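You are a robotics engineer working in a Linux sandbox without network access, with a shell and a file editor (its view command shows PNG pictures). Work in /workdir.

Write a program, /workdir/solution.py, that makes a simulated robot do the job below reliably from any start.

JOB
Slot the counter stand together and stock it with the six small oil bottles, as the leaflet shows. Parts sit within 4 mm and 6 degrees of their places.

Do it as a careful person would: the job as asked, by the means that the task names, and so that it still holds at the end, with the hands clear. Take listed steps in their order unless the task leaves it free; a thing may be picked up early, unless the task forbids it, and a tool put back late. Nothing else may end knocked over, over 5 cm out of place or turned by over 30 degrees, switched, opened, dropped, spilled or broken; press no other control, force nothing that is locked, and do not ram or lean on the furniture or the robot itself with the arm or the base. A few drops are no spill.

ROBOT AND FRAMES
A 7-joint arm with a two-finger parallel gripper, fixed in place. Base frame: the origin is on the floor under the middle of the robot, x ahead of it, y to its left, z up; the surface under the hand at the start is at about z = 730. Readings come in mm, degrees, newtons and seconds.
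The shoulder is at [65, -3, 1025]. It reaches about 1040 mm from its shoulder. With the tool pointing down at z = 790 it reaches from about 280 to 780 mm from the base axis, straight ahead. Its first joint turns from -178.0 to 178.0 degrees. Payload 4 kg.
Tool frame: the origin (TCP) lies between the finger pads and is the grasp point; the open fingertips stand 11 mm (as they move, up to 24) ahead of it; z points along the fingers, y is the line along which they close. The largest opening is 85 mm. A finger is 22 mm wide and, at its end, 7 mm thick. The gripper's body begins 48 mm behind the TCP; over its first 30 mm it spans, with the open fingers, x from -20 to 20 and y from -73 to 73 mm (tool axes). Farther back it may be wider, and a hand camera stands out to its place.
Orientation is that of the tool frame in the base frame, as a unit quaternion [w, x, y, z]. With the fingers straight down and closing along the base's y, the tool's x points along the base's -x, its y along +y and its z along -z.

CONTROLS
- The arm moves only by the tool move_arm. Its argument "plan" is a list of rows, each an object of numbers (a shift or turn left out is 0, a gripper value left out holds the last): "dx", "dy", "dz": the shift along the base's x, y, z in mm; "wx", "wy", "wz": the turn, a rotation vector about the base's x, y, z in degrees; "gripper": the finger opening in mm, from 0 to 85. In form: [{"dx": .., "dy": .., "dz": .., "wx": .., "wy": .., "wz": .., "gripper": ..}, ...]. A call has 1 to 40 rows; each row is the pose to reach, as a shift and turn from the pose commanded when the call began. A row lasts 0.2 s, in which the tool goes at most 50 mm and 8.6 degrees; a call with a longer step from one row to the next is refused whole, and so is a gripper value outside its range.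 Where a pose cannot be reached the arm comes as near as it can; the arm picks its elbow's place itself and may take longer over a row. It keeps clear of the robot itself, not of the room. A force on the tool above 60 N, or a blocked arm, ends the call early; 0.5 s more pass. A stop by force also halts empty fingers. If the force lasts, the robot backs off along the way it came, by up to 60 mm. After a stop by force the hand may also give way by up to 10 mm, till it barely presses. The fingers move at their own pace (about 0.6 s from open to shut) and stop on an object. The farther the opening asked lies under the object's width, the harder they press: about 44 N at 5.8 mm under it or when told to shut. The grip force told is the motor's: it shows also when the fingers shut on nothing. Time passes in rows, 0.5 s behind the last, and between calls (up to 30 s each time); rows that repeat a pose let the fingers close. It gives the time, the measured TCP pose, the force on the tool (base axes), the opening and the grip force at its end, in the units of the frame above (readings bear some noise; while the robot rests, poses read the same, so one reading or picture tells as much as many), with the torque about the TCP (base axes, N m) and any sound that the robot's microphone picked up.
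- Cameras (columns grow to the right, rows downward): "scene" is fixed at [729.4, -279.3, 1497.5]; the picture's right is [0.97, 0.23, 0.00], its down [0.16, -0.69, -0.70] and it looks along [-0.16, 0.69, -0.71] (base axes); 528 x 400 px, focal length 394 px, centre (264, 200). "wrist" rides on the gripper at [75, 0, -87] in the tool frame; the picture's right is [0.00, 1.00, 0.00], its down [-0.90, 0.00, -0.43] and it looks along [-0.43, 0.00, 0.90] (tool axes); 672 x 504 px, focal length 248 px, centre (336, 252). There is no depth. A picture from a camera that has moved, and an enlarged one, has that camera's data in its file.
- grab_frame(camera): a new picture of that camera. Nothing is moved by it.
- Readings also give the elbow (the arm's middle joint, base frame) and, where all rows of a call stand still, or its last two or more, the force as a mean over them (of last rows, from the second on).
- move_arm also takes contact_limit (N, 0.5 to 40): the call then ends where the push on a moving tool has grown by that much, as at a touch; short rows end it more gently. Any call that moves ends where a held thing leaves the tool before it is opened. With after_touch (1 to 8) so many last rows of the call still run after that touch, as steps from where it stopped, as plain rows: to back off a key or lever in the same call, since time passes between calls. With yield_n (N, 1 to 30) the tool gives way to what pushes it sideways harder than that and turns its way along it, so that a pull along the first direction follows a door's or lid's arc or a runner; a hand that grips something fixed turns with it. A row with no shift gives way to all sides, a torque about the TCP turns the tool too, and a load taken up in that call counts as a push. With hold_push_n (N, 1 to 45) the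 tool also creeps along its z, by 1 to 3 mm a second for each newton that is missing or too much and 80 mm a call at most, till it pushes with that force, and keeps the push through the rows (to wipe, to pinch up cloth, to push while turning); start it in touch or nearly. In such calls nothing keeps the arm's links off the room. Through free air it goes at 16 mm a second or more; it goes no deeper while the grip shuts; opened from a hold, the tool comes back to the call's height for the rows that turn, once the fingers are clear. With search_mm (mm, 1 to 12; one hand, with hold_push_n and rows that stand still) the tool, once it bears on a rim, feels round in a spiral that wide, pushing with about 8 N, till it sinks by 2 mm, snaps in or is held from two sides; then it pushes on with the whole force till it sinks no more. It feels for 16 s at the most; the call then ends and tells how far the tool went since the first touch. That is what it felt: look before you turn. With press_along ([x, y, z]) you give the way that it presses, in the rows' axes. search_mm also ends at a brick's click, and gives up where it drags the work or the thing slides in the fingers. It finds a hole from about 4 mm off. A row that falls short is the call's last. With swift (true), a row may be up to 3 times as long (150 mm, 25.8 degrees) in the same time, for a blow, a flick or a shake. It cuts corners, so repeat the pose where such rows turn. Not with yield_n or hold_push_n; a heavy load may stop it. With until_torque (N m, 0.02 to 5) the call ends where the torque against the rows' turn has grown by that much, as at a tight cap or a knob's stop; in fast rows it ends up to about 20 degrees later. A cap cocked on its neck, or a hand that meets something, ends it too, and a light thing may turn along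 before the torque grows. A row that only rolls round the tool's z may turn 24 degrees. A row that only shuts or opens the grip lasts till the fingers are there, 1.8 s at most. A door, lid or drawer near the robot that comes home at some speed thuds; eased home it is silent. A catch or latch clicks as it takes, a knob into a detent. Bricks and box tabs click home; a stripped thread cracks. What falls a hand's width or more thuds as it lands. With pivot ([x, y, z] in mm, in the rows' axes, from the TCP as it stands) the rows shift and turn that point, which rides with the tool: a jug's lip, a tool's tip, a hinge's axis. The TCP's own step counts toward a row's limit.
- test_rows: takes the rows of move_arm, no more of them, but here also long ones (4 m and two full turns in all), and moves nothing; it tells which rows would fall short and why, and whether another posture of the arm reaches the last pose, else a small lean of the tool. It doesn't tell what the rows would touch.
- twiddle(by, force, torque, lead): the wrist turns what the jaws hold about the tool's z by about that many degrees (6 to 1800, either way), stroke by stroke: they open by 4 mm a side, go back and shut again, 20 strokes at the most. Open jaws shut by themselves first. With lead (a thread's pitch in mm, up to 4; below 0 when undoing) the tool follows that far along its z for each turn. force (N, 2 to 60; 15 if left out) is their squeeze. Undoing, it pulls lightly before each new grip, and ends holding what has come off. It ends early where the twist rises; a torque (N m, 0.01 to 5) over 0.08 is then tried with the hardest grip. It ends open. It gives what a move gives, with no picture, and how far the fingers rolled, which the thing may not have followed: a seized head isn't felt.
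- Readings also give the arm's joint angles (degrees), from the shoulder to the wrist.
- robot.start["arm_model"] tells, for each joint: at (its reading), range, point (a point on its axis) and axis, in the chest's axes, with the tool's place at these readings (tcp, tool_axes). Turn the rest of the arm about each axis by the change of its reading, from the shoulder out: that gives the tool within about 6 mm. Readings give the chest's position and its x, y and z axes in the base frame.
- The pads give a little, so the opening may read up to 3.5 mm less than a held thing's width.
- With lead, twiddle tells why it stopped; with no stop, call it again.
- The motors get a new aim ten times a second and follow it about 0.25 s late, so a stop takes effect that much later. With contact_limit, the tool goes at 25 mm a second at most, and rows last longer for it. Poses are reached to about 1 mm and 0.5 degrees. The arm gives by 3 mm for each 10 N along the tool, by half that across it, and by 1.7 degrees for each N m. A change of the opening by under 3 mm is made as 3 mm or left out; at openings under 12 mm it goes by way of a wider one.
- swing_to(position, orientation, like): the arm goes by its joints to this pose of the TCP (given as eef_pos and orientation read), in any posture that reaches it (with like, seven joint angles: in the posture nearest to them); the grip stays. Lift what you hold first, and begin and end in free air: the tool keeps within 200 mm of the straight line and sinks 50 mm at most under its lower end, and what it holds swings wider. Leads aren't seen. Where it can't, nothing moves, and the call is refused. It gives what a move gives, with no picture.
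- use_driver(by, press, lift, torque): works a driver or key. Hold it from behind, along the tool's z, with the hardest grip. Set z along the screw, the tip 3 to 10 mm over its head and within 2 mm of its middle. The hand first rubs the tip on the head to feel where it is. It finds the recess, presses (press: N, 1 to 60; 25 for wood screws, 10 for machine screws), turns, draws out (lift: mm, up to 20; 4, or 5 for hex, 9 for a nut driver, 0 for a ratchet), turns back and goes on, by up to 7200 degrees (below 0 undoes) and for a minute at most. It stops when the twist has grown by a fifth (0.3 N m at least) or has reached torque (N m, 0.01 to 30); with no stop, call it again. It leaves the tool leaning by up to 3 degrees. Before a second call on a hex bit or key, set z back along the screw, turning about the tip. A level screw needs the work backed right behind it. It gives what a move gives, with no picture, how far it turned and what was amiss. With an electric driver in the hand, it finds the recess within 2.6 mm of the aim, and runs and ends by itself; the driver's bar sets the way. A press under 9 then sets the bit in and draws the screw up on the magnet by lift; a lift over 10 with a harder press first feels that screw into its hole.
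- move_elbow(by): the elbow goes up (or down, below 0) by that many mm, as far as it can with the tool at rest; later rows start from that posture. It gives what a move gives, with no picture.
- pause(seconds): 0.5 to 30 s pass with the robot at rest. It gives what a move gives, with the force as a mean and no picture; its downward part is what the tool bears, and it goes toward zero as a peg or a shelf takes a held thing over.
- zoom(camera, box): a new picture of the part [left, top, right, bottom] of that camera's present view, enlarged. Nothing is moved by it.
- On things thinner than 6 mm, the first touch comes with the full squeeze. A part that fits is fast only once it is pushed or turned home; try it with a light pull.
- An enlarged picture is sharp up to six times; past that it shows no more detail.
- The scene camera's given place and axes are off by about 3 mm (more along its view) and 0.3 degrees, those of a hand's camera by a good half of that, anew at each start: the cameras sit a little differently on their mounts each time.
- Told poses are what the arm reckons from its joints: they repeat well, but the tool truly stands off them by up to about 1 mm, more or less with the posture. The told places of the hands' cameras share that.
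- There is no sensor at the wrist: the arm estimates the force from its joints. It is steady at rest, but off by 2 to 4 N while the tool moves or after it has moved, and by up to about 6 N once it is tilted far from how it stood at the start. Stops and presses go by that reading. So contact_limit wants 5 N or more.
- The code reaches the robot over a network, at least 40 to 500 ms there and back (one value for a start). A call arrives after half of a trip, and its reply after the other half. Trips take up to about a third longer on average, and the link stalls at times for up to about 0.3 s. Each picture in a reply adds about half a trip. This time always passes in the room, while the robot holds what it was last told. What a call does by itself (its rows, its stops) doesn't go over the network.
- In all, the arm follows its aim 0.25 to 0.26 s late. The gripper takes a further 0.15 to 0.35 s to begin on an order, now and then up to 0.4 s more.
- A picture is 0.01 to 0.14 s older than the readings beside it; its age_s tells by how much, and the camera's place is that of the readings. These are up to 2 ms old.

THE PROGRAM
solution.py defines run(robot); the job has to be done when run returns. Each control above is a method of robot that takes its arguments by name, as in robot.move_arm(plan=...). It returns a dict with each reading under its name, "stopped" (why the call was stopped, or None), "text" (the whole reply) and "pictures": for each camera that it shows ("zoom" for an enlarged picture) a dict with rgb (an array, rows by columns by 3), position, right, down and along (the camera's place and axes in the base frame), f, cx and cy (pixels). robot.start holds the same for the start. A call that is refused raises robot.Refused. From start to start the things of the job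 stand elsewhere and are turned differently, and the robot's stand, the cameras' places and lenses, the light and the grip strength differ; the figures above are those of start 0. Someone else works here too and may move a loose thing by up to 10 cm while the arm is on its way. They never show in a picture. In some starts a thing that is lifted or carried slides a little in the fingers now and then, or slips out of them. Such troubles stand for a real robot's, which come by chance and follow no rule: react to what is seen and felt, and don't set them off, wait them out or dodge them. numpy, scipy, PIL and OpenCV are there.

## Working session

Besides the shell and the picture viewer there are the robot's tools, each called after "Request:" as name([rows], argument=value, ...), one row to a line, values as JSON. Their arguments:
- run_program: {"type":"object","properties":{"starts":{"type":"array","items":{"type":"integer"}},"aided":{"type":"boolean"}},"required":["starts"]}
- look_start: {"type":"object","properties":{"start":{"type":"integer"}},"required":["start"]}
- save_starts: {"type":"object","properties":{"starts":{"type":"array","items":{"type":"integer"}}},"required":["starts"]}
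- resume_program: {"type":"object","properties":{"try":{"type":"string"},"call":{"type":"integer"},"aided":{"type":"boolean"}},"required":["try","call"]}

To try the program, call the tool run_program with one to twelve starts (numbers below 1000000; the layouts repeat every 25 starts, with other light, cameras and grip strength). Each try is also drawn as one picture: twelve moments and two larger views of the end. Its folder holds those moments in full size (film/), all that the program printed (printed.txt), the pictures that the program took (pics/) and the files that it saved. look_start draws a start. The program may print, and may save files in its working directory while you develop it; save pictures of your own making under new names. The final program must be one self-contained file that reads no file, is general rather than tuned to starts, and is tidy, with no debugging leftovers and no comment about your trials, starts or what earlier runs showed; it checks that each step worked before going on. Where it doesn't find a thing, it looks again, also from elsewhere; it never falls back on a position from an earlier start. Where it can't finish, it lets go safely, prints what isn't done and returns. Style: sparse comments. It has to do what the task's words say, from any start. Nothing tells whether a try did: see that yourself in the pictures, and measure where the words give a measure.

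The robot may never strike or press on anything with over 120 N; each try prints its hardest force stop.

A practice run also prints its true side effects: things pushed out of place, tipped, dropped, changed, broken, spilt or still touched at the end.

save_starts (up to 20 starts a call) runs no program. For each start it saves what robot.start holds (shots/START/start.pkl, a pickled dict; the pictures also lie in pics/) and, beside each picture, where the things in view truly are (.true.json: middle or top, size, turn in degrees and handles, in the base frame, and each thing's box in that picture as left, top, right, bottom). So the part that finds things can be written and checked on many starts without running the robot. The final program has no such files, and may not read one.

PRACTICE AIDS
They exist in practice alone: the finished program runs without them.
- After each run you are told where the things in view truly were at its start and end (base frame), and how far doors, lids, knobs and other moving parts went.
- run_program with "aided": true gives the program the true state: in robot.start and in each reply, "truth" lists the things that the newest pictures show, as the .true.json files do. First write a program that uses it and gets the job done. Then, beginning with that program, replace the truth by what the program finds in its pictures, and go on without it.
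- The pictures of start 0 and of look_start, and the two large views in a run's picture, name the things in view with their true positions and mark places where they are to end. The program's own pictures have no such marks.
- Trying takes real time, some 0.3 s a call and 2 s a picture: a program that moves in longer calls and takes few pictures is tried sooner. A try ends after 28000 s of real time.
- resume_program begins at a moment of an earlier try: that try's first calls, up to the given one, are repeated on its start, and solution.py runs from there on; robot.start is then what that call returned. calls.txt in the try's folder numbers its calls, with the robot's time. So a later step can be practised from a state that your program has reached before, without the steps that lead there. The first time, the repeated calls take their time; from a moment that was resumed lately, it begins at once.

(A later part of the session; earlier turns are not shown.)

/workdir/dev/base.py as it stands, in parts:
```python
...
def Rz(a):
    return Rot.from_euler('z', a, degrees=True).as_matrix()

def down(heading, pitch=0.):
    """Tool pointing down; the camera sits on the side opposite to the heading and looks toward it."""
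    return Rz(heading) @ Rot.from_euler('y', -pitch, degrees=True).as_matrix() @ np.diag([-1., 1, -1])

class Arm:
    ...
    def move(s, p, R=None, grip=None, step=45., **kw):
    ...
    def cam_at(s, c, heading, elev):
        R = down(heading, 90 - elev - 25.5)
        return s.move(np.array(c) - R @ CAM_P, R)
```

Request:
run_program(starts=[0])

```text
start 0: the program ran to its end; ended at 7 s after 13 calls; force stops 0; side effects: none; picture: runs/003_start0/film.png
truly, at the start (base frame, mm): stand foot middle [587.0, 397.0, 740.0], turned -54.0 degrees; side panel middle [444.0, 526.0, 845.0], turned -34.0 degrees; side panel middle [686.0, 240.0, 845.0], turned -55.0 degrees; cross brace middle [410.0, 549.0, 760.0], turned 56.0 degrees; yellow price rail middle [375.0, 573.0, 756.0], turned 56.0 degrees; green price rail middle [734.0, 171.0, 756.0], turned 35.0 degrees; sign board middle [710.0, 206.0, 769.0], turned 35.0 degrees; bottle shelf middle [330.0, 312.0, 736.0], turned -54.0 degrees; small palm oil bottle middle [219.0, 440.0, 788.0], turned 34.0 degrees; small palm oil bottle middle [343.0, 675.0, 788.0], turned 120.0 degrees; small palm oil bottle middle [278.0, 570.0, 788.0], turned 38.0 degrees; bottle shelf middle [520.0, 136.0, 736.0], turned -40.0 degrees; small coconut oil bottle middle [715.0, 55.0, 788.0], turned -65.0 degrees; small coconut oil bottle middle [880.0, 211.0, 788.0], turned 133.0 degrees; small coconut oil bottle middle [614.0, 17.0, 788.0], turned -113.0 degrees; pan rest middle [98.0, 622.0, 807.0], turned -135.0 degrees
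truly, at the end (base frame, mm): stand foot middle [587.0, 397.0, 740.0], turned -54.0 degrees; side panel middle [444.0, 526.0, 845.0], turned -34.0 degrees; side panel middle [686.0, 240.0, 845.0], turned -55.0 degrees; cross brace middle [410.0, 549.0, 760.0], turned 56.0 degrees; yellow price rail middle [375.0, 573.0, 756.0], turned 56.0 degrees; green price rail middle [734.0, 171.0, 756.0], turned 35.0 degrees; sign board middle [710.0, 206.0, 769.0], turned 35.0 degrees; bottle shelf middle [330.0, 312.0, 736.0], turned -54.0 degrees; small palm oil bottle middle [219.0, 440.0, 788.0], turned 34.0 degrees; small palm oil bottle middle [343.0, 675.0, 788.0], turned 120.0 degrees; small palm oil bottle middle [278.0, 570.0, 788.0], turned 38.0 degrees; bottle shelf middle [520.0, 136.0, 736.0], turned -40.0 degrees; small coconut oil bottle middle [715.0, 55.0, 788.0], turned -65.0 degrees; small coconut oil bottle middle [880.0, 211.0, 788.0], turned 133.0 degrees; small coconut oil bottle middle [614.0, 17.0, 788.0], turned -113.0 degrees; leaflet middle [591.0, 747.0, 863.0], turned -39.0 degrees
time: 1.8
eef_pos: [300.0, 299.5, 1100.1]
orientation: [0.003, -0.383, 0.924, 0.0]
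force: [-0.6, -0.6, -0.6]
torque: [-0.08, -0.04, 0.07]
gripper_width: 85.2
grasp_force: 0.1
joint angles: [45.9, 9.8, -6.6, 85.8, 1.3, 84.3, 172.6]
elbow: [113.1, 46.9, 1440.0]
joints allow a turn about the tool's z of: [360.0, 0.0]
chest position: [0.0, 0.1, 1024.7]
chest axes: [[1.0, 0.0, 0.0], [0.0, 1.0, 0.0], [0.0, 0.0, 1.0]] dict_keys([])
time: 5.1
eef_pos: [635.8, 477.2, 1041.6]
orientation: [0.231, -0.372, 0.894, 0.098]
force: [-0.9, -0.2, -0.8]
torque: [0.01, -0.43, -0.08]
gripper_width: 85.2
grasp_force: 0.1
joint angles: [26.8, 45.5, -29.1, 50.7, 22.4, 58.8, 175.6]
elbow: [329.0, 128.9, 1322.1]
joints allow a turn about the tool's z of: [360.0, 0.0]
chest position: [0.0, 0.1, 1024.7]
chest axes: [[1.0, 0.0, 0.0], [0.0, 1.0, 0.0], [0.0, 0.0, 1.0]]
taken
2.00 times; it has an f, cx and cy of its own
```

```bash
cd /workdir; cat > dev/mont.py <<'E'
import sys
from PIL import Image, ImageDraw
out=sys.argv[1]; nc=int(sys.argv[2]); sc=float(sys.argv[3]); fs=sys.argv[4:]
ims=[Image.open(f).convert('RGB') for f in fs]
w=int(max(i.size[0] for i in ims)*sc);h=int(max(i.size[1] for i in ims)*sc)
W=Image.new('RGB',(w*nc,h*((len(ims)+nc-1)//nc)))
for k,i in enumerate(ims):
    i=i.resize((int(i.size[0]*sc),int(i.size[1]*sc)),Image.LANCZOS)
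    ImageDraw.Draw(i).text((2,2),fs[k].split('/')[-1],fill=(255,0,255))
    W.paste(i,((k%nc)*w,(k//nc)*h))
W.save(out)
E
ls runs/003_start0/pics; cat runs/003_start0/calls.txt | cut -c1-200; python3 dev/mont.py /tmp/m.png 2 1 runs/003_start0/pics/00[1-4]*.png
```

```text
000_scene.json
000_scene.png
000_wrist.json
000_wrist.png
004_wrist.json
004_wrist.png
005_zoom.json
005_zoom.png
006_zoom.json
006_zoom.png
007_zoom.json
007_zoom.png
008_zoom.json
008_zoom.png
009_zoom.json
009_zoom.png
010_zoom.json
010_zoom.png
011_zoom.json
011_zoom.png
012_zoom.json
012_zoom.png
013_zoom.json
013_zoom.png
014_zoom.json
014_zoom.png
1 1.8 s move_arm
2 5.1 s move_arm
3 5.2 s grab_frame
4 5.4 s zoom
5 5.6 s zoom
6 5.9 s zoom
7 6.0 s zoom
8 6.3 s zoom
9 6.5 s zoom
10 6.7 s zoom
11 6.9 s zoom
12 7.1 s zoom
13 7.3 s zoom
```

View /tmp/m.png

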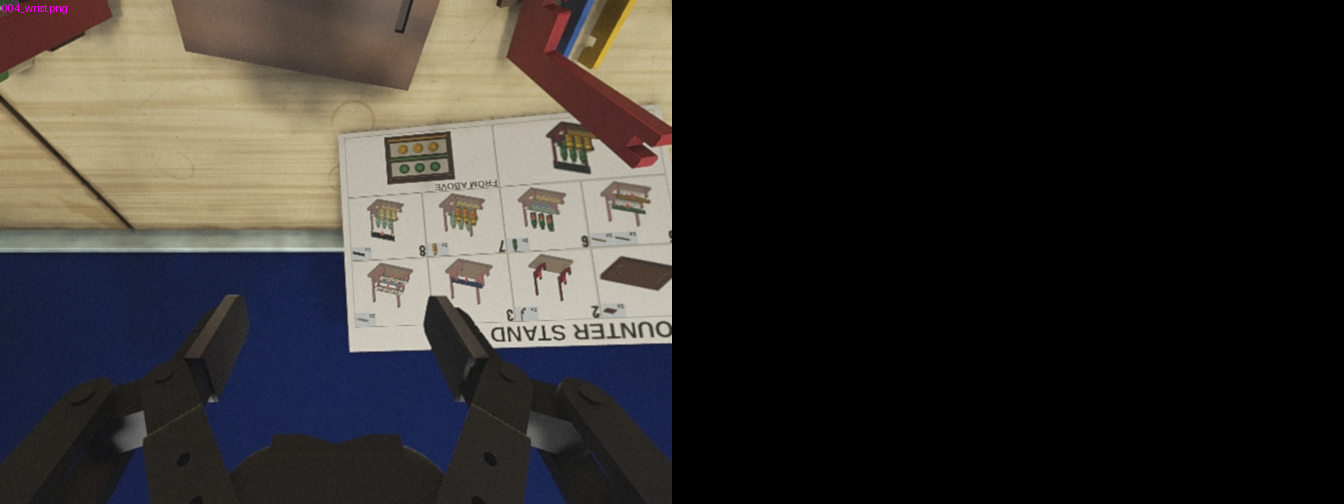

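```bash
cd /workdir; cat dev/base.py > solution.py; cat >> solution.py <<'E'
def run(robot):
    for cx,cy in ((552,278),(468,278),(390,282),(622,205),(542,208),(462,213),(385,218),(572,148),(420,158)):
        r=robot.zoom(camera='wrist',box=[cx-50,cy-38,min(cx+50,672),cy+37])
E
```

```text
(no output)
```

Request:
resume_program(try="003_start0", call=3)

```text
start 0: the program ran to its end; ended at 7 s after 9 calls; force stops 0; side effects: none; picture: runs/004_start0/film.png
truly, at the start (base frame, mm): stand foot middle [587.0, 397.0, 740.0], turned -54.0 degrees; side panel middle [444.0, 526.0, 845.0], turned -34.0 degrees; side panel middle [686.0, 240.0, 845.0], turned -55.0 degrees; cross brace middle [410.0, 549.0, 760.0], turned 56.0 degrees; yellow price rail middle [375.0, 573.0, 756.0], turned 56.0 degrees; green price rail middle [734.0, 171.0, 756.0], turned 35.0 degrees; sign board middle [710.0, 206.0, 769.0], turned 35.0 degrees; bottle shelf middle [330.0, 312.0, 736.0], turned -54.0 degrees; small palm oil bottle middle [219.0, 440.0, 788.0], turned 34.0 degrees; small palm oil bottle middle [343.0, 675.0, 788.0], turned 120.0 degrees; small palm oil bottle middle [278.0, 570.0, 788.0], turned 38.0 degrees; bottle shelf middle [520.0, 136.0, 736.0], turned -40.0 degrees; small coconut oil bottle middle [715.0, 55.0, 788.0], turned -65.0 degrees; small coconut oil bottle middle [880.0, 211.0, 788.0], turned 133.0 degrees; small coconut oil bottle middle [614.0, 17.0, 788.0], turned -113.0 degrees; pan rest middle [98.0, 622.0, 807.0], turned -135.0 degrees
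truly, at the end (base frame, mm): stand foot middle [587.0, 397.0, 740.0], turned -54.0 degrees; side panel middle [444.0, 526.0, 845.0], turned -34.0 degrees; side panel middle [686.0, 240.0, 845.0], turned -55.0 degrees; cross brace middle [410.0, 549.0, 760.0], turned 56.0 degrees; yellow price rail middle [375.0, 573.0, 756.0], turned 56.0 degrees; green price rail middle [734.0, 171.0, 756.0], turned 35.0 degrees; sign board middle [710.0, 206.0, 769.0], turned 35.0 degrees; bottle shelf middle [330.0, 312.0, 736.0], turned -54.0 degrees; small palm oil bottle middle [219.0, 440.0, 788.0], turned 34.0 degrees; small palm oil bottle middle [343.0, 675.0, 788.0], turned 120.0 degrees; small palm oil bottle middle [278.0, 570.0, 788.0], turned 38.0 degrees; bottle shelf middle [520.0, 136.0, 736.0], turned -40.0 degrees; small coconut oil bottle middle [715.0, 55.0, 788.0], turned -65.0 degrees; small coconut oil bottle middle [880.0, 211.0, 788.0], turned 133.0 degrees; small coconut oil bottle middle [614.0, 17.0, 788.0], turned -113.0 degrees; leaflet middle [591.0, 747.0, 863.0], turned -39.0 degrees
```

```bash
cd /workdir; python3 - <<'E'
from PIL import Image
import glob
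fs=sorted(glob.glob('runs/004_start0/pics/*zoom.png'))
W=Image.new('RGB',(672*3,504*3))
for k,f in enumerate(fs): W.paste(Image.open(f).rotate(180),((k%3)*672,(k//3)*504))
W.save('/tmp/m.png')
E
```

```text
(no output)
```

View /tmp/m.png

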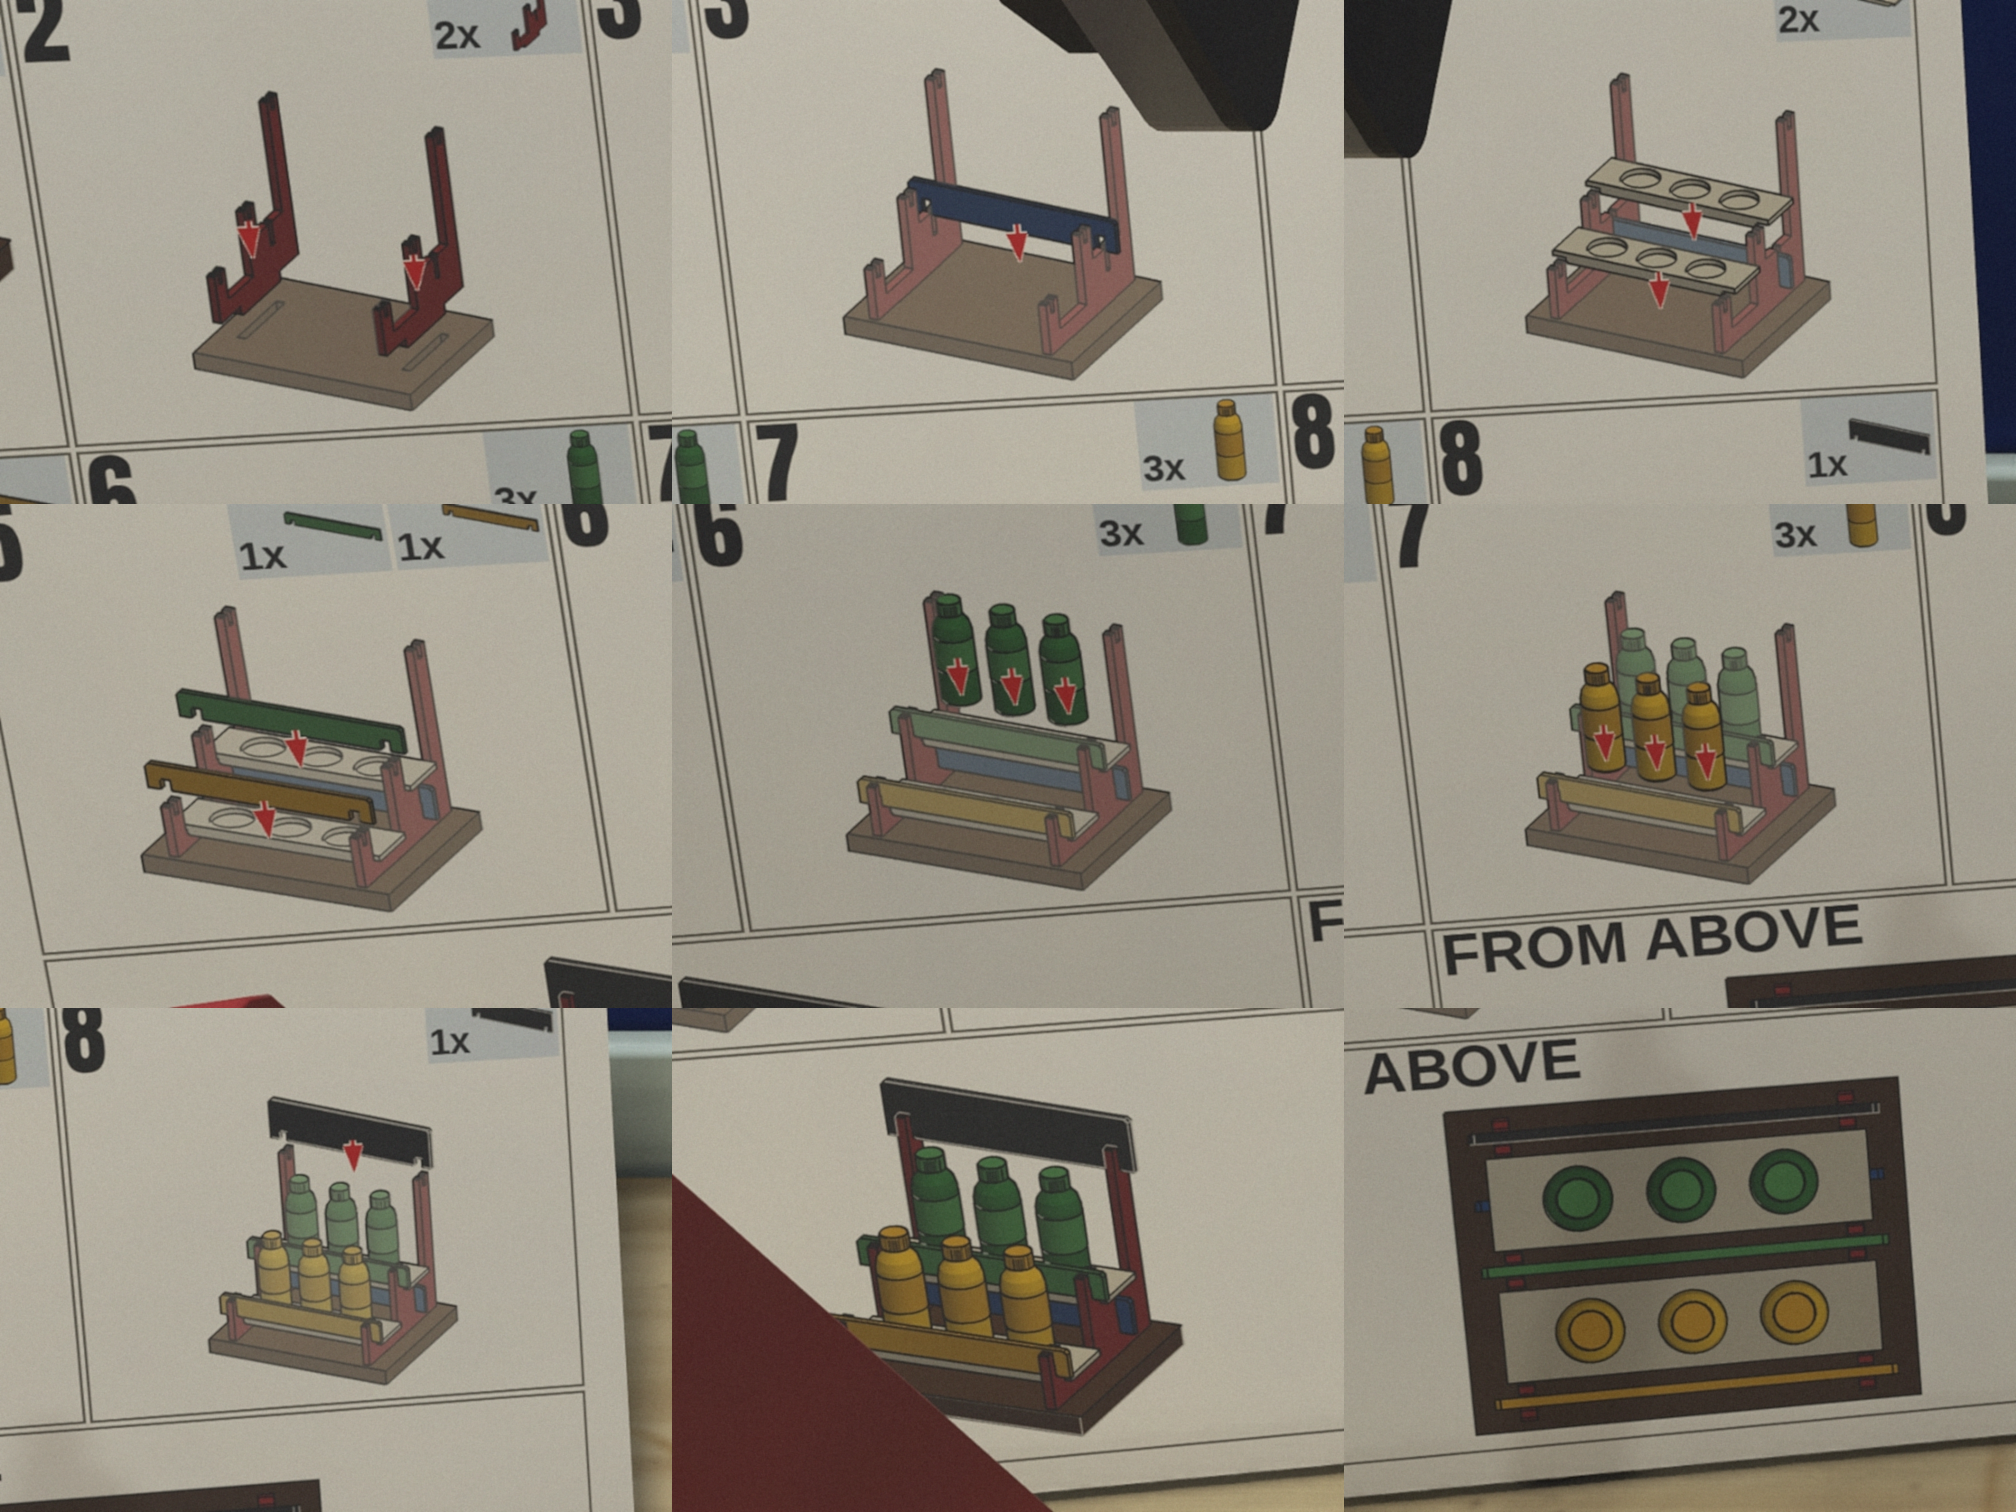

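```bash
cd /workdir; cat >> dev/base.py <<'E'

class Cam:
    def __init__(s, pic):
        s.p = np.array(pic['position'], float)
        A = np.array([pic['right'], pic['down'], pic['along']], float)
        u, _, vt = np.linalg.svd(A)
        s.A = u @ vt
        s.f, s.c = pic['f'], np.array([pic['cx'], pic['cy']], float)
        s.rgb = pic.get('rgb')
    def proj(s, P):
        q = (np.asarray(P, float) - s.p) @ s.A.T
        return q[..., :2] / q[..., 2:] * s.f + s.c

def shoot(a, pts, mag):
    c = Cam(a.r.grab_frame(camera='wrist')['pictures']['wrist'])
    for P in pts:
        u, v = c.proj(P)
        w, h = 336 / mag, 252 / mag
        u = np.clip(u, w, 672 - w); v = np.clip(v, h, 504 - h)
        a.r.zoom(camera='wrist', box=[int(u - w), int(v - h), int(u + w), int(v + h)])
E
cat dev/base.py > solution.py; cat >> solution.py <<'E'
def F(c,yaw,*pts): return [np.array(c)+Rz(yaw)@np.array(p,float) for p in pts]
def run(robot):
    a=Arm(robot)
    def P(): print(a.rep['eef_pos'],a.rep['joint angles'],a.rep['stopped'])
    a.move([350,350,1100],down(0))
    a.cam_at([560,397,1080],-54,64.5); P()
    shoot(a,F([587,397,750],-54,(0,0,0)),2)
    shoot(a,F([587,397,750],-54,(-95,0,0),(95,0,0)),4)
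    # right panel from the foot's side
    a.cam_at([686-230*.574,240+230*.819,1050],-55,30); P()
    a.cam_at([686-230*.574,240+230*.819,920],-55,10); P()
    shoot(a,F([686,240,845],-55,(0,0,-10)),1.7)
    shoot(a,F([686,240,845],-55,(0,-60,-70),(0,10,-40),(0,70,-70),(0,70,80)),4)
    a.cam_at([686-230*.574,240+230*.819,1120],-55,50); P()
    # left rack from the outside
    a.cam_at([450,300,1150],-34,64.5); P()
    a.cam_at([375-200*.829,573+200*.559,1150],-34,64.5); P()
    a.cam_at([375-160*.829,573+160*.559,1000],-34,45); P()
    shoot(a,F([375,573,756],56,(0,0,10)),1.7)
    shoot(a,F([375,573,756],56,(-90,-20,0),(90,-20,0)),4)
    a.cam_at([375-160*.829,573+160*.559,1150],-34,64.5); P()
    a.cam_at([330,312,1150],-54,64.5); P()
    a.cam_at([330,312,980],-54,64.5); P()
    shoot(a,F([330,312,742],-54,(0,0,0)),2)
    a.cam_at([330,312,1100],-144,64.5); P()
    a.cam_at([330+120*.81,312+120*.59,880],-144,35); P()
    shoot(a,F([330,312,742],-54,(0,0,0)),1.5)
    shoot(a,F([330,312,742],-54,(-85,0,0),(85,0,0)),4)
    shoot(a,F([219,440,788],-54,(0,0,0)),3)
E
```

```text
(no output)
```

Request:
run_program(starts=[0], aided=true)

```text
start 0: the program ran to its end; ended at 38 s after 39 calls; force stops 0; side effects: none; picture: runs/005_start0/film.png
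truly, at the start (base frame, mm): stand foot middle [587.0, 397.0, 740.0], turned -54.0 degrees; side panel middle [444.0, 526.0, 845.0], turned -34.0 degrees; side panel middle [686.0, 240.0, 845.0], turned -55.0 degrees; cross brace middle [410.0, 549.0, 760.0], turned 56.0 degrees; yellow price rail middle [375.0, 573.0, 756.0], turned 56.0 degrees; green price rail middle [734.0, 171.0, 756.0], turned 35.0 degrees; sign board middle [710.0, 206.0, 769.0], turned 35.0 degrees; bottle shelf middle [330.0, 312.0, 736.0], turned -54.0 degrees; small palm oil bottle middle [219.0, 440.0, 788.0], turned 34.0 degrees; small palm oil bottle middle [343.0, 675.0, 788.0], turned 120.0 degrees; small palm oil bottle middle [278.0, 570.0, 788.0], turned 38.0 degrees; bottle shelf middle [520.0, 136.0, 736.0], turned -40.0 degrees; small coconut oil bottle middle [715.0, 55.0, 788.0], turned -65.0 degrees; small coconut oil bottle middle [880.0, 211.0, 788.0], turned 133.0 degrees; small coconut oil bottle middle [614.0, 17.0, 788.0], turned -113.0 degrees; pan rest middle [98.0, 622.0, 807.0], turned -135.0 degrees
truly, at the end (base frame, mm): stand foot middle [587.0, 397.0, 740.0], turned -54.0 degrees; side panel middle [444.0, 526.0, 845.0], turned -34.0 degrees; side panel middle [686.0, 240.0, 845.0], turned -55.0 degrees; cross brace middle [410.0, 549.0, 760.0], turned 56.0 degrees; yellow price rail middle [375.0, 573.0, 756.0], turned 56.0 degrees; green price rail middle [734.0, 171.0, 756.0], turned 35.0 degrees; sign board middle [710.0, 206.0, 769.0], turned 35.0 degrees; bottle shelf middle [330.0, 312.0, 736.0], turned -54.0 degrees; small palm oil bottle middle [219.0, 440.0, 788.0], turned 34.0 degrees; small palm oil bottle middle [343.0, 675.0, 788.0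], turned 120.0 degrees; bottle shelf middle [520.0, 136.0, 736.0], turned -40.0 degrees; small coconut oil bottle middle [715.0, 55.0, 788.0], turned -65.0 degrees; small coconut oil bottle middle [880.0, 211.0, 788.0], turned 133.0 degrees; small coconut oil bottle middle [614.0, 17.0, 788.0], turned -113.0 degrees; board holder middle [410.0, 549.0, 742.0], turned -34.0 degrees; pan rest middle [98.0, 622.0, 807.0], turned -135.0 degrees
[603.1, 337.9, 994.4] [35.7, 50.8, 12.8, 37.1, -9.6, 92.9, 98.3] None
[618.3, 336.2, 1019.4] [52.7, 56.5, 26.7, 32.0, 12.2, 95.7, 89.1] None
[619.2, 334.5, 930.3] [63.5, 66.8, 35.8, 43.9, 21.2, 85.0, 76.6] None
[608.2, 351.2, 1053.6] [41.3, 57.9, 18.3, 12.6, -1.0, 110.2, 93.4] None
[512.6, 258.7, 1063.9] [36.3, 29.6, 12.1, 63.9, -5.7, 87.1, 120.7] None
[292.9, 606.8, 1062.1] [69.5, 60.5, 28.3, 2.3, -27.7, 117.1, 77.5] None
[324.3, 606.3, 944.3] [81.7, 63.4, 36.5, 25.4, -12.9, 98.7, 81.6] None
[311.0, 614.1, 1021.6] [72.8, 64.5, 89.3, 2.3, -80.9, 116.5, 78.9] None
[373.3, 250.9, 1063.8] [92.8, 37.2, 96.9, 90.4, -37.4, 94.0, 129.3] None
[374.4, 251.1, 892.6] [87.8, 48.8, 84.9, 110.0, -51.6, 73.4, 140.3] None
[269.3, 268.0, 1013.5] [106.6, 56.3, 120.1, 107.1, -47.8, 103.9, 50.8] None
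[339.9, 319.9, 840.3] [76.7, 67.5, 71.3, 77.8, -48.4, 103.7, 30.6] None
```

```bash
cd /workdir; ls runs/005_start0/pics/*.png | xargs -n1 basename | tr '\n' ' '; python3 dev/mont.py /tmp/m.png 3 1 $(ls runs/005_start0/pics/*zoom.png | head -9);  python3 dev/mont.py /tmp/m2.png 3 1 $(ls runs/005_start0/pics/*zoom.png | tail -n +10)
```

```text
000_scene.png 000_wrist.png 003_wrist.png 004_zoom.png 005_wrist.png 006_zoom.png 007_zoom.png 011_wrist.png 012_zoom.png 013_wrist.png 014_zoom.png 015_zoom.png 016_zoom.png 017_zoom.png 024_wrist.png 025_zoom.png 026_wrist.png 027_zoom.png 028_zoom.png 034_wrist.png 035_zoom.png 039_wrist.png 040_zoom.png 041_wrist.png 042_zoom.png 043_zoom.png 044_wrist.png 045_zoom.png 
```

View /tmp/m.png

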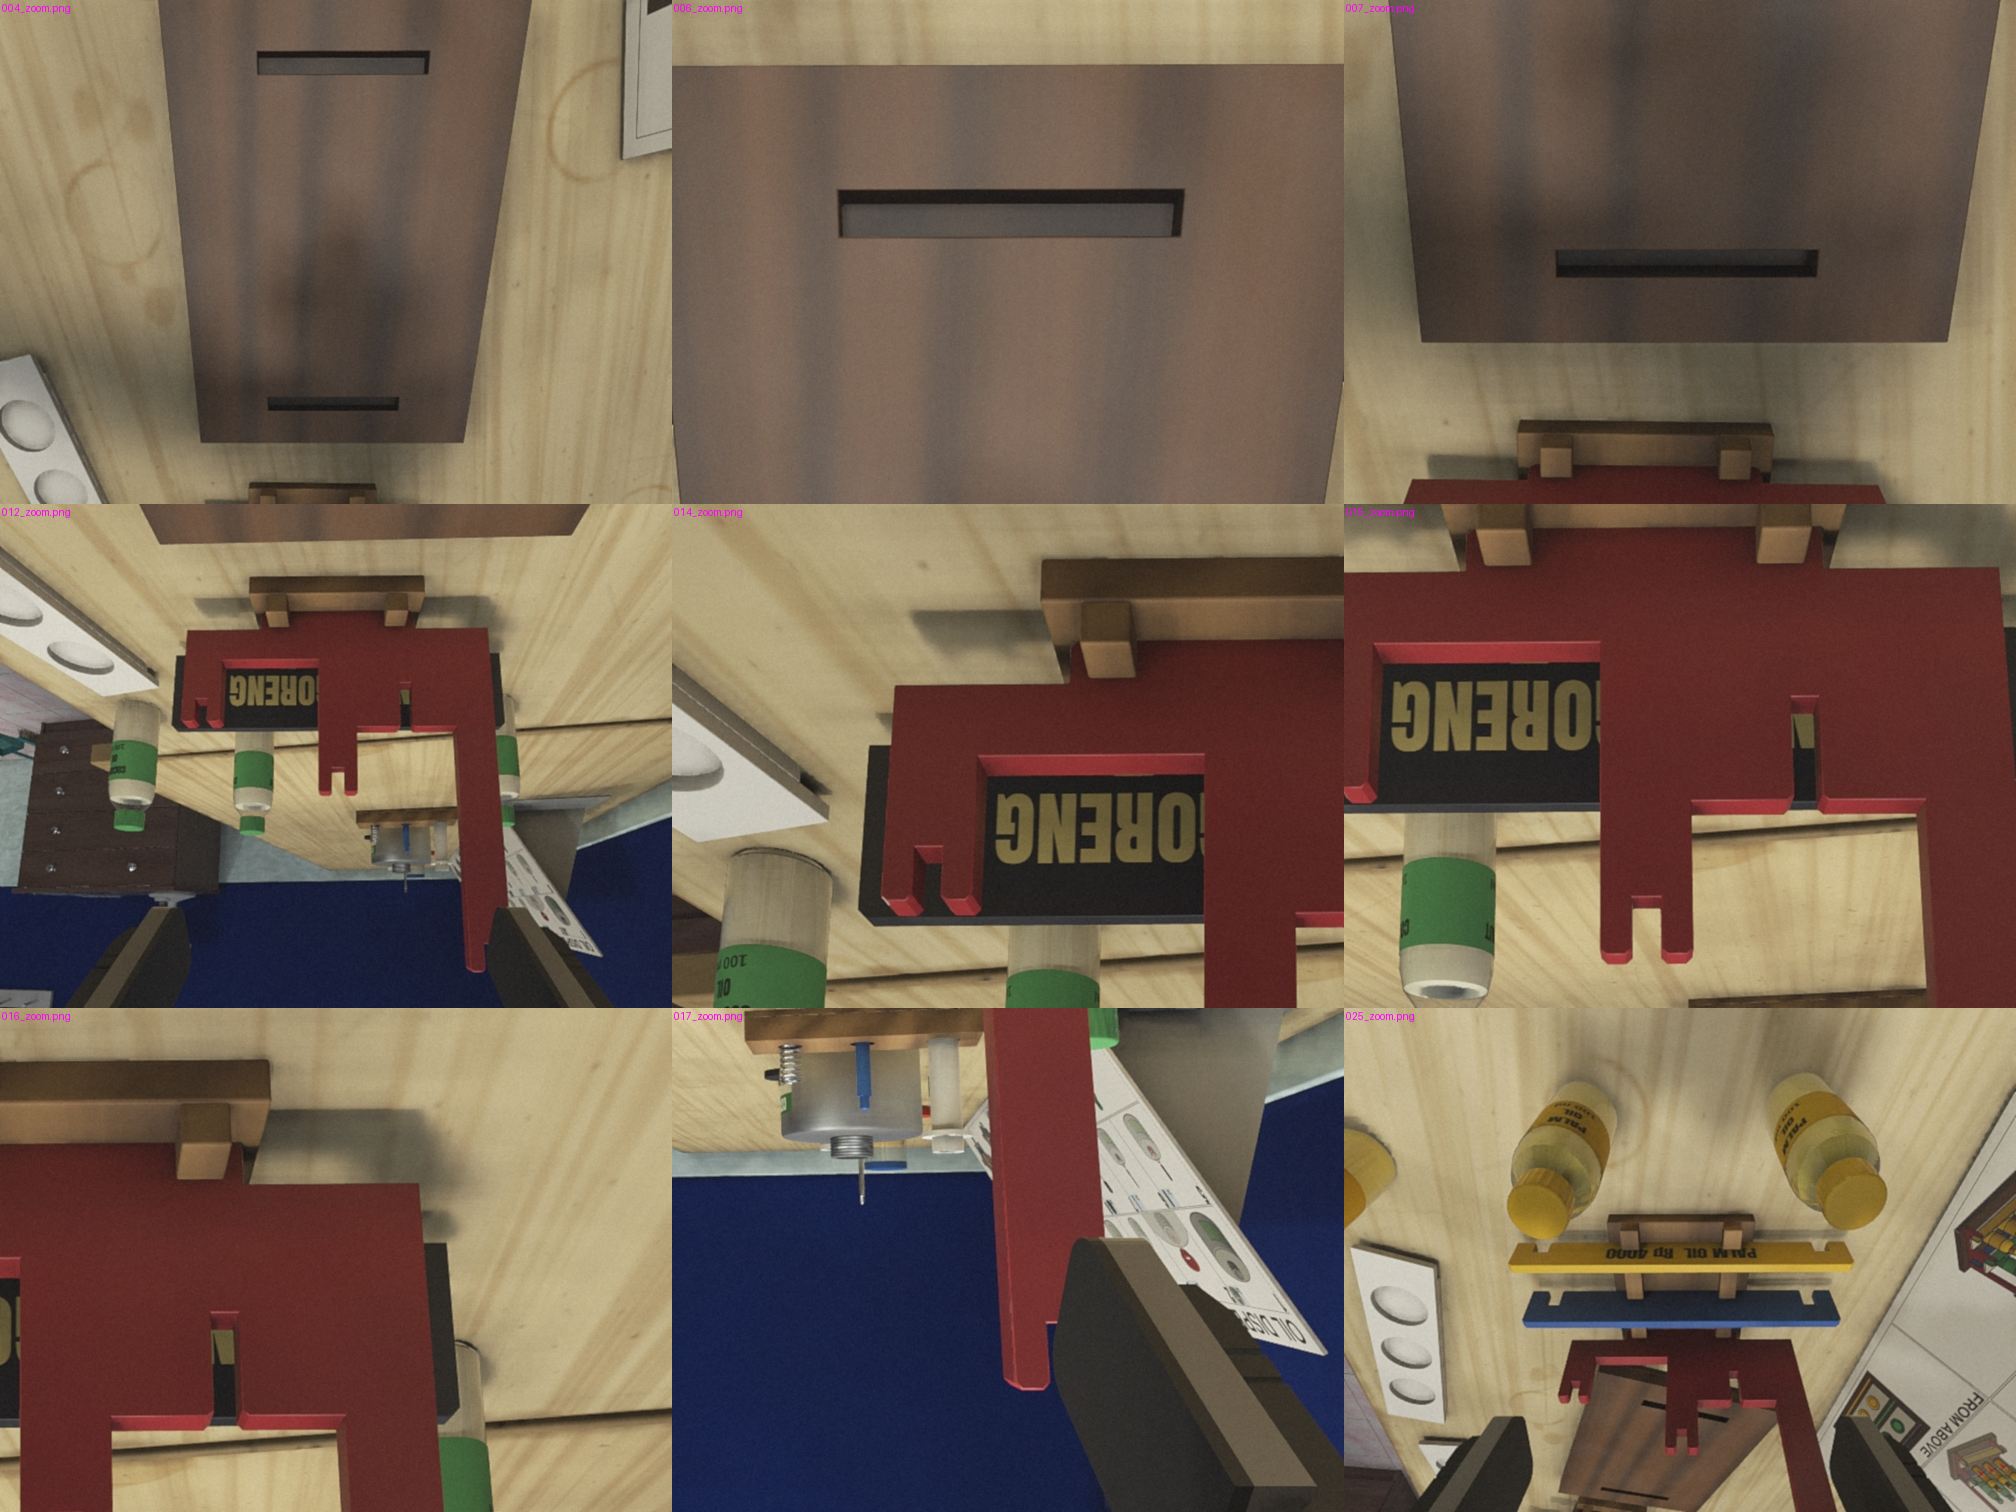

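View /tmp/m2.png

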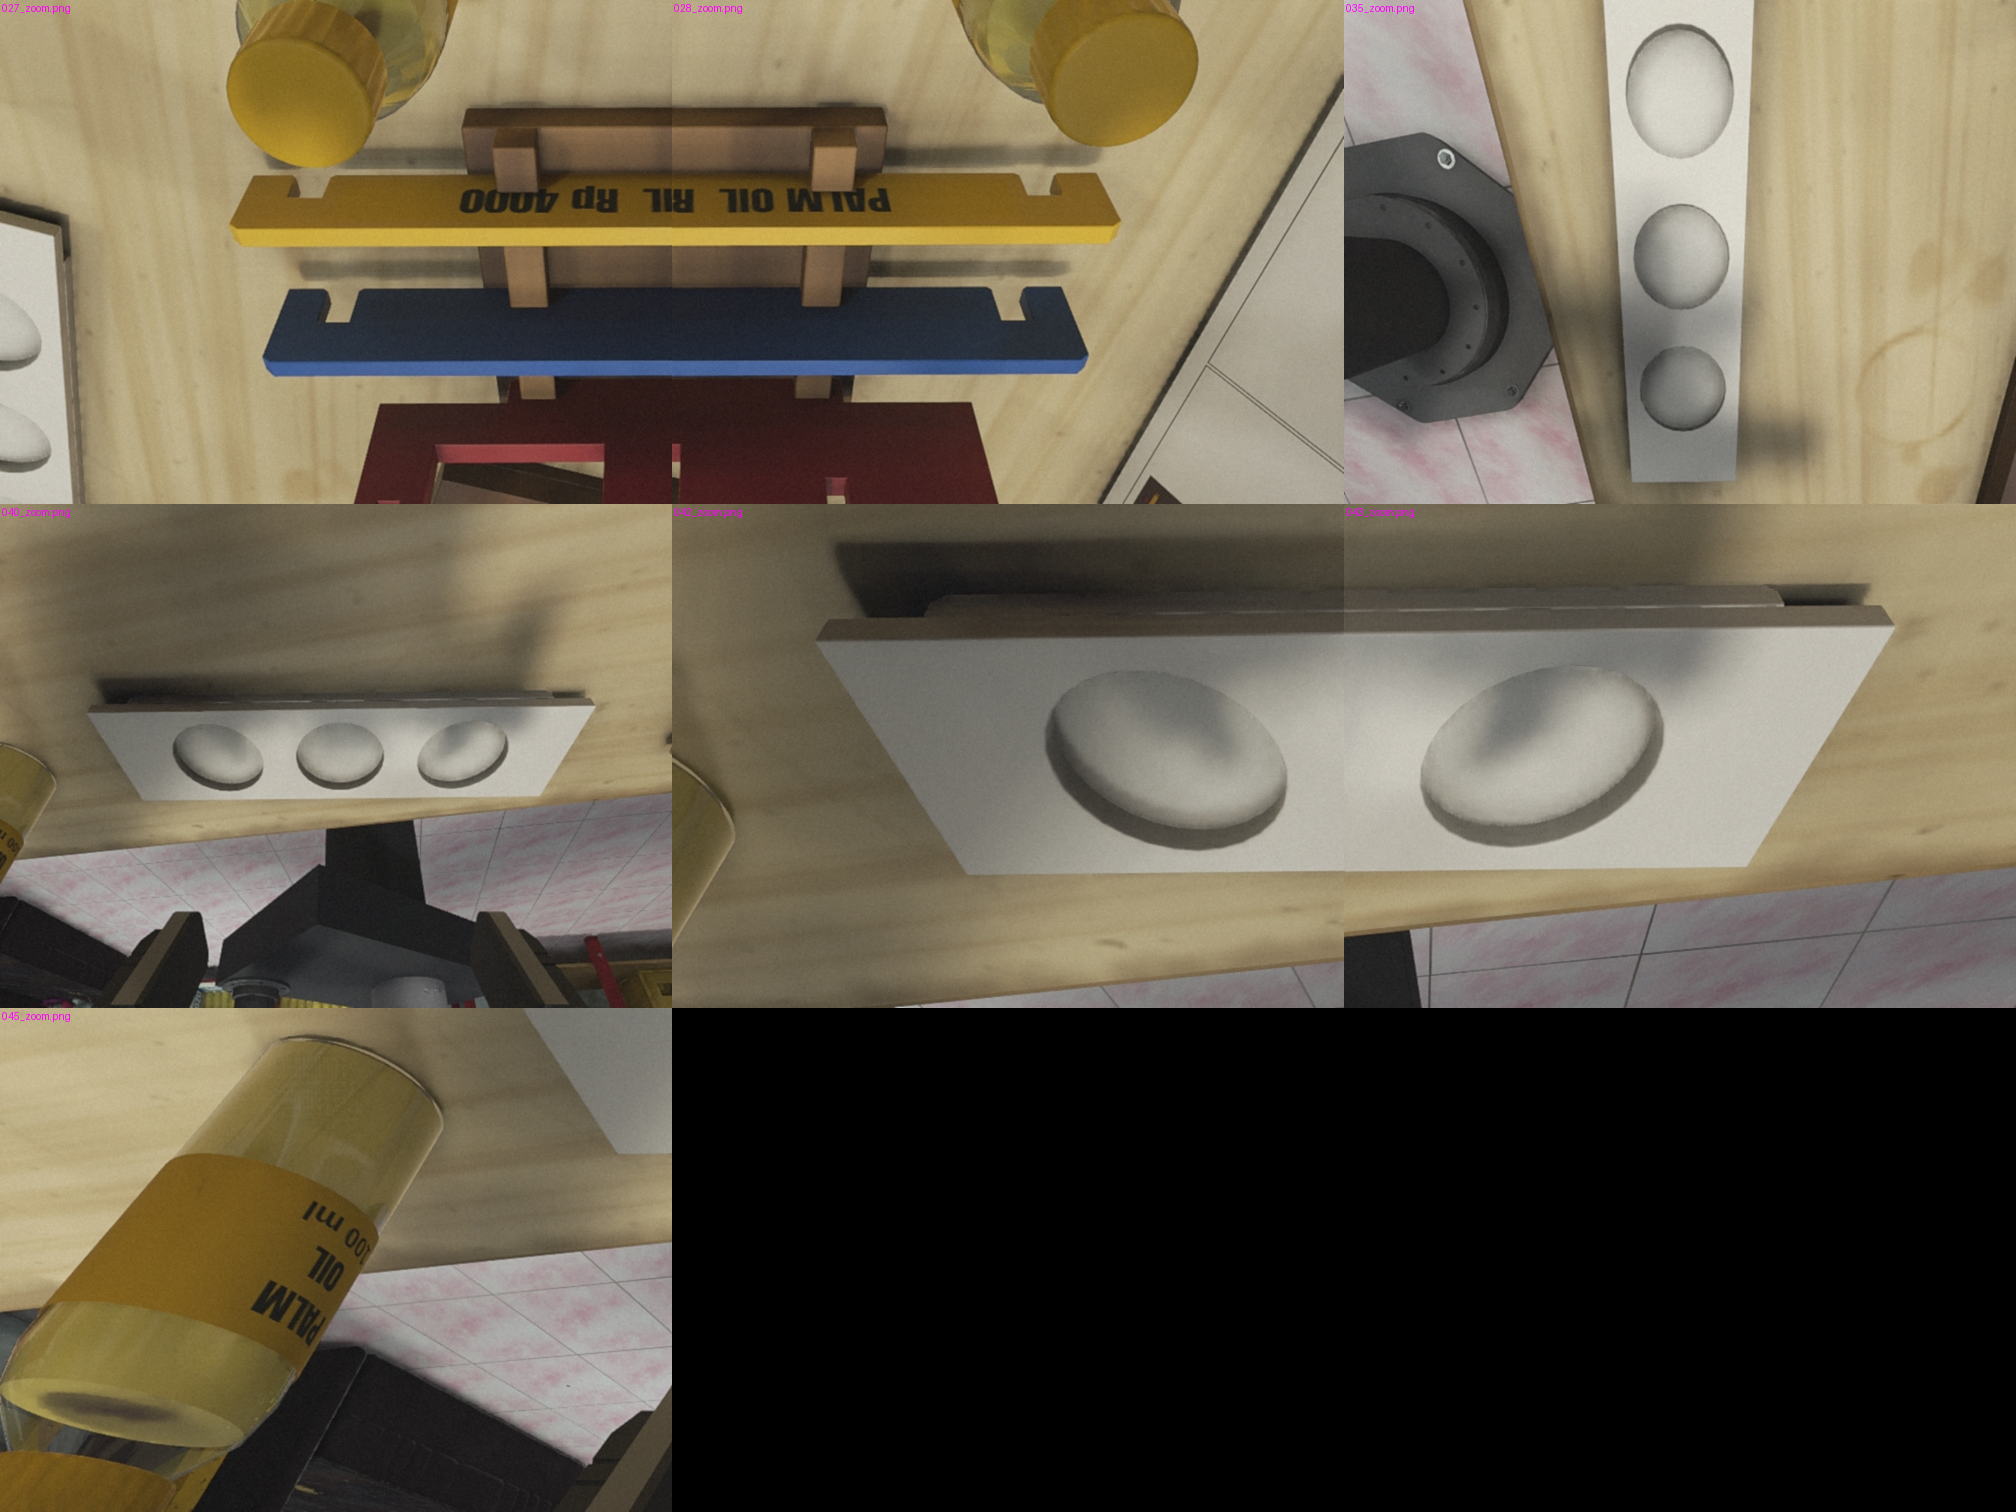

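```bash
cd /workdir; cat > dev/util.py <<'E'
import json,cv2,numpy as np,sys
sys.path.insert(0,'/workdir/dev')
from PIL import Image
from base import Cam,Rz
def load(path):
    d=json.load(open(path.replace('.png','.json'))); d['rgb']=np.array(Image.open(path).convert('RGB')); return d
def rect(pic,O,U,V,ur,vr,s,grid=10):
    c=Cam(pic)
    u=np.arange(ur[0],ur[1],1/s); v=np.arange(vr[1],vr[0],-1/s)
    P=np.array(O,float)+u[None,:,None]*np.array(U)+v[:,None,None]*np.array(V)
    q=(c.proj(P)-.5).astype(np.float32)
    im=cv2.remap(c.rgb,q[...,0],q[...,1],cv2.INTER_CUBIC)
    im=(255*(im/255.)**.7).astype(np.uint8)
    if grid:
        ov=im.copy()
        for g in np.arange(np.ceil(ur[0]/grid)*grid,ur[1],grid):
            x=int(round((g-ur[0])*s)); cv2.line(ov,(x,0),(x,im.shape[0]),(0,255,255),1); cv2.putText(im,str(int(g)),(x+1,10),0,.35,(0,0,255))
        for g in np.arange(np.ceil(vr[0]/grid)*grid,vr[1],grid):
            y=int(round((vr[1]-g)*s)); cv2.line(ov,(0,y),(im.shape[1],y),(0,255,255),1); cv2.putText(im,str(int(g)),(0,y-1),0,.35,(0,0,255))
        im=cv2.addWeighted(im,.75,ov,.25,0)
    return im
E
python3 - <<'E'
import sys; sys.path.insert(0,'dev')
from util import *
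D='runs/005_start0/pics/'
R=Rz(-55); O=np.array([686,240,742.])+R@[-4.5,0,0]
a=rect(load(D+'012_zoom.png'),O,R[:,1],[0,0,1],(-100,100),(-10,215),6)
b=rect(load(D+'015_zoom.png'),O,R[:,1],[0,0,1],(-100,100),(-10,215),6)
c=rect(load(D+'014_zoom.png'),O,R[:,1],[0,0,1],(-100,100),(-10,215),6)
d=rect(load(D+'016_zoom.png'),O,R[:,1],[0,0,1],(-100,100),(-10,215),6)
e=rect(load(D+'017_zoom.png'),O,R[:,1],[0,0,1],(-100,100),(-10,215),6)
for x in (e,c,d,b):
    m=cv2.erode((x[...,0]>15).astype(np.uint8),np.ones((5,5)))>0; a[m]=x[m]
Image.fromarray(a).save('/tmp/m.png')
R=Rz(-54); O=np.array([587,397,750.])
a=rect(load(D+'006_zoom.png'),O,R[:,1],-R[:,0],(-100,100),(70,135),8)
b=rect(load(D+'007_zoom.png'),O,R[:,1],-R[:,0],(-100,100),(-135,-70),8)
R=Rz(56); O=np.array([375,573,742.])+R@[0,3,0]
c=rect(load(D+'027_zoom.png'),O,R[:,0],[0,0,1],(-120,-70),(-5,40),8)
d=rect(load(D+'028_zoom.png'),O,R[:,0],[0,0,1],(70,120),(-5,40),8)
O=O+R@[0,-42,0]
e=rect(load(D+'027_zoom.png'),O,R[:,0],[0,0,1],(-120,-70),(-5,40),8)
f=rect(load(D+'028_zoom.png'),O,R[:,0],[0,0,1],(70,120),(-5,40),8)
Image.fromarray(np.vstack([a,b,np.hstack([c,d,e,f])])).save('/tmp/m2.png')
E
```

```text
(no output)
```

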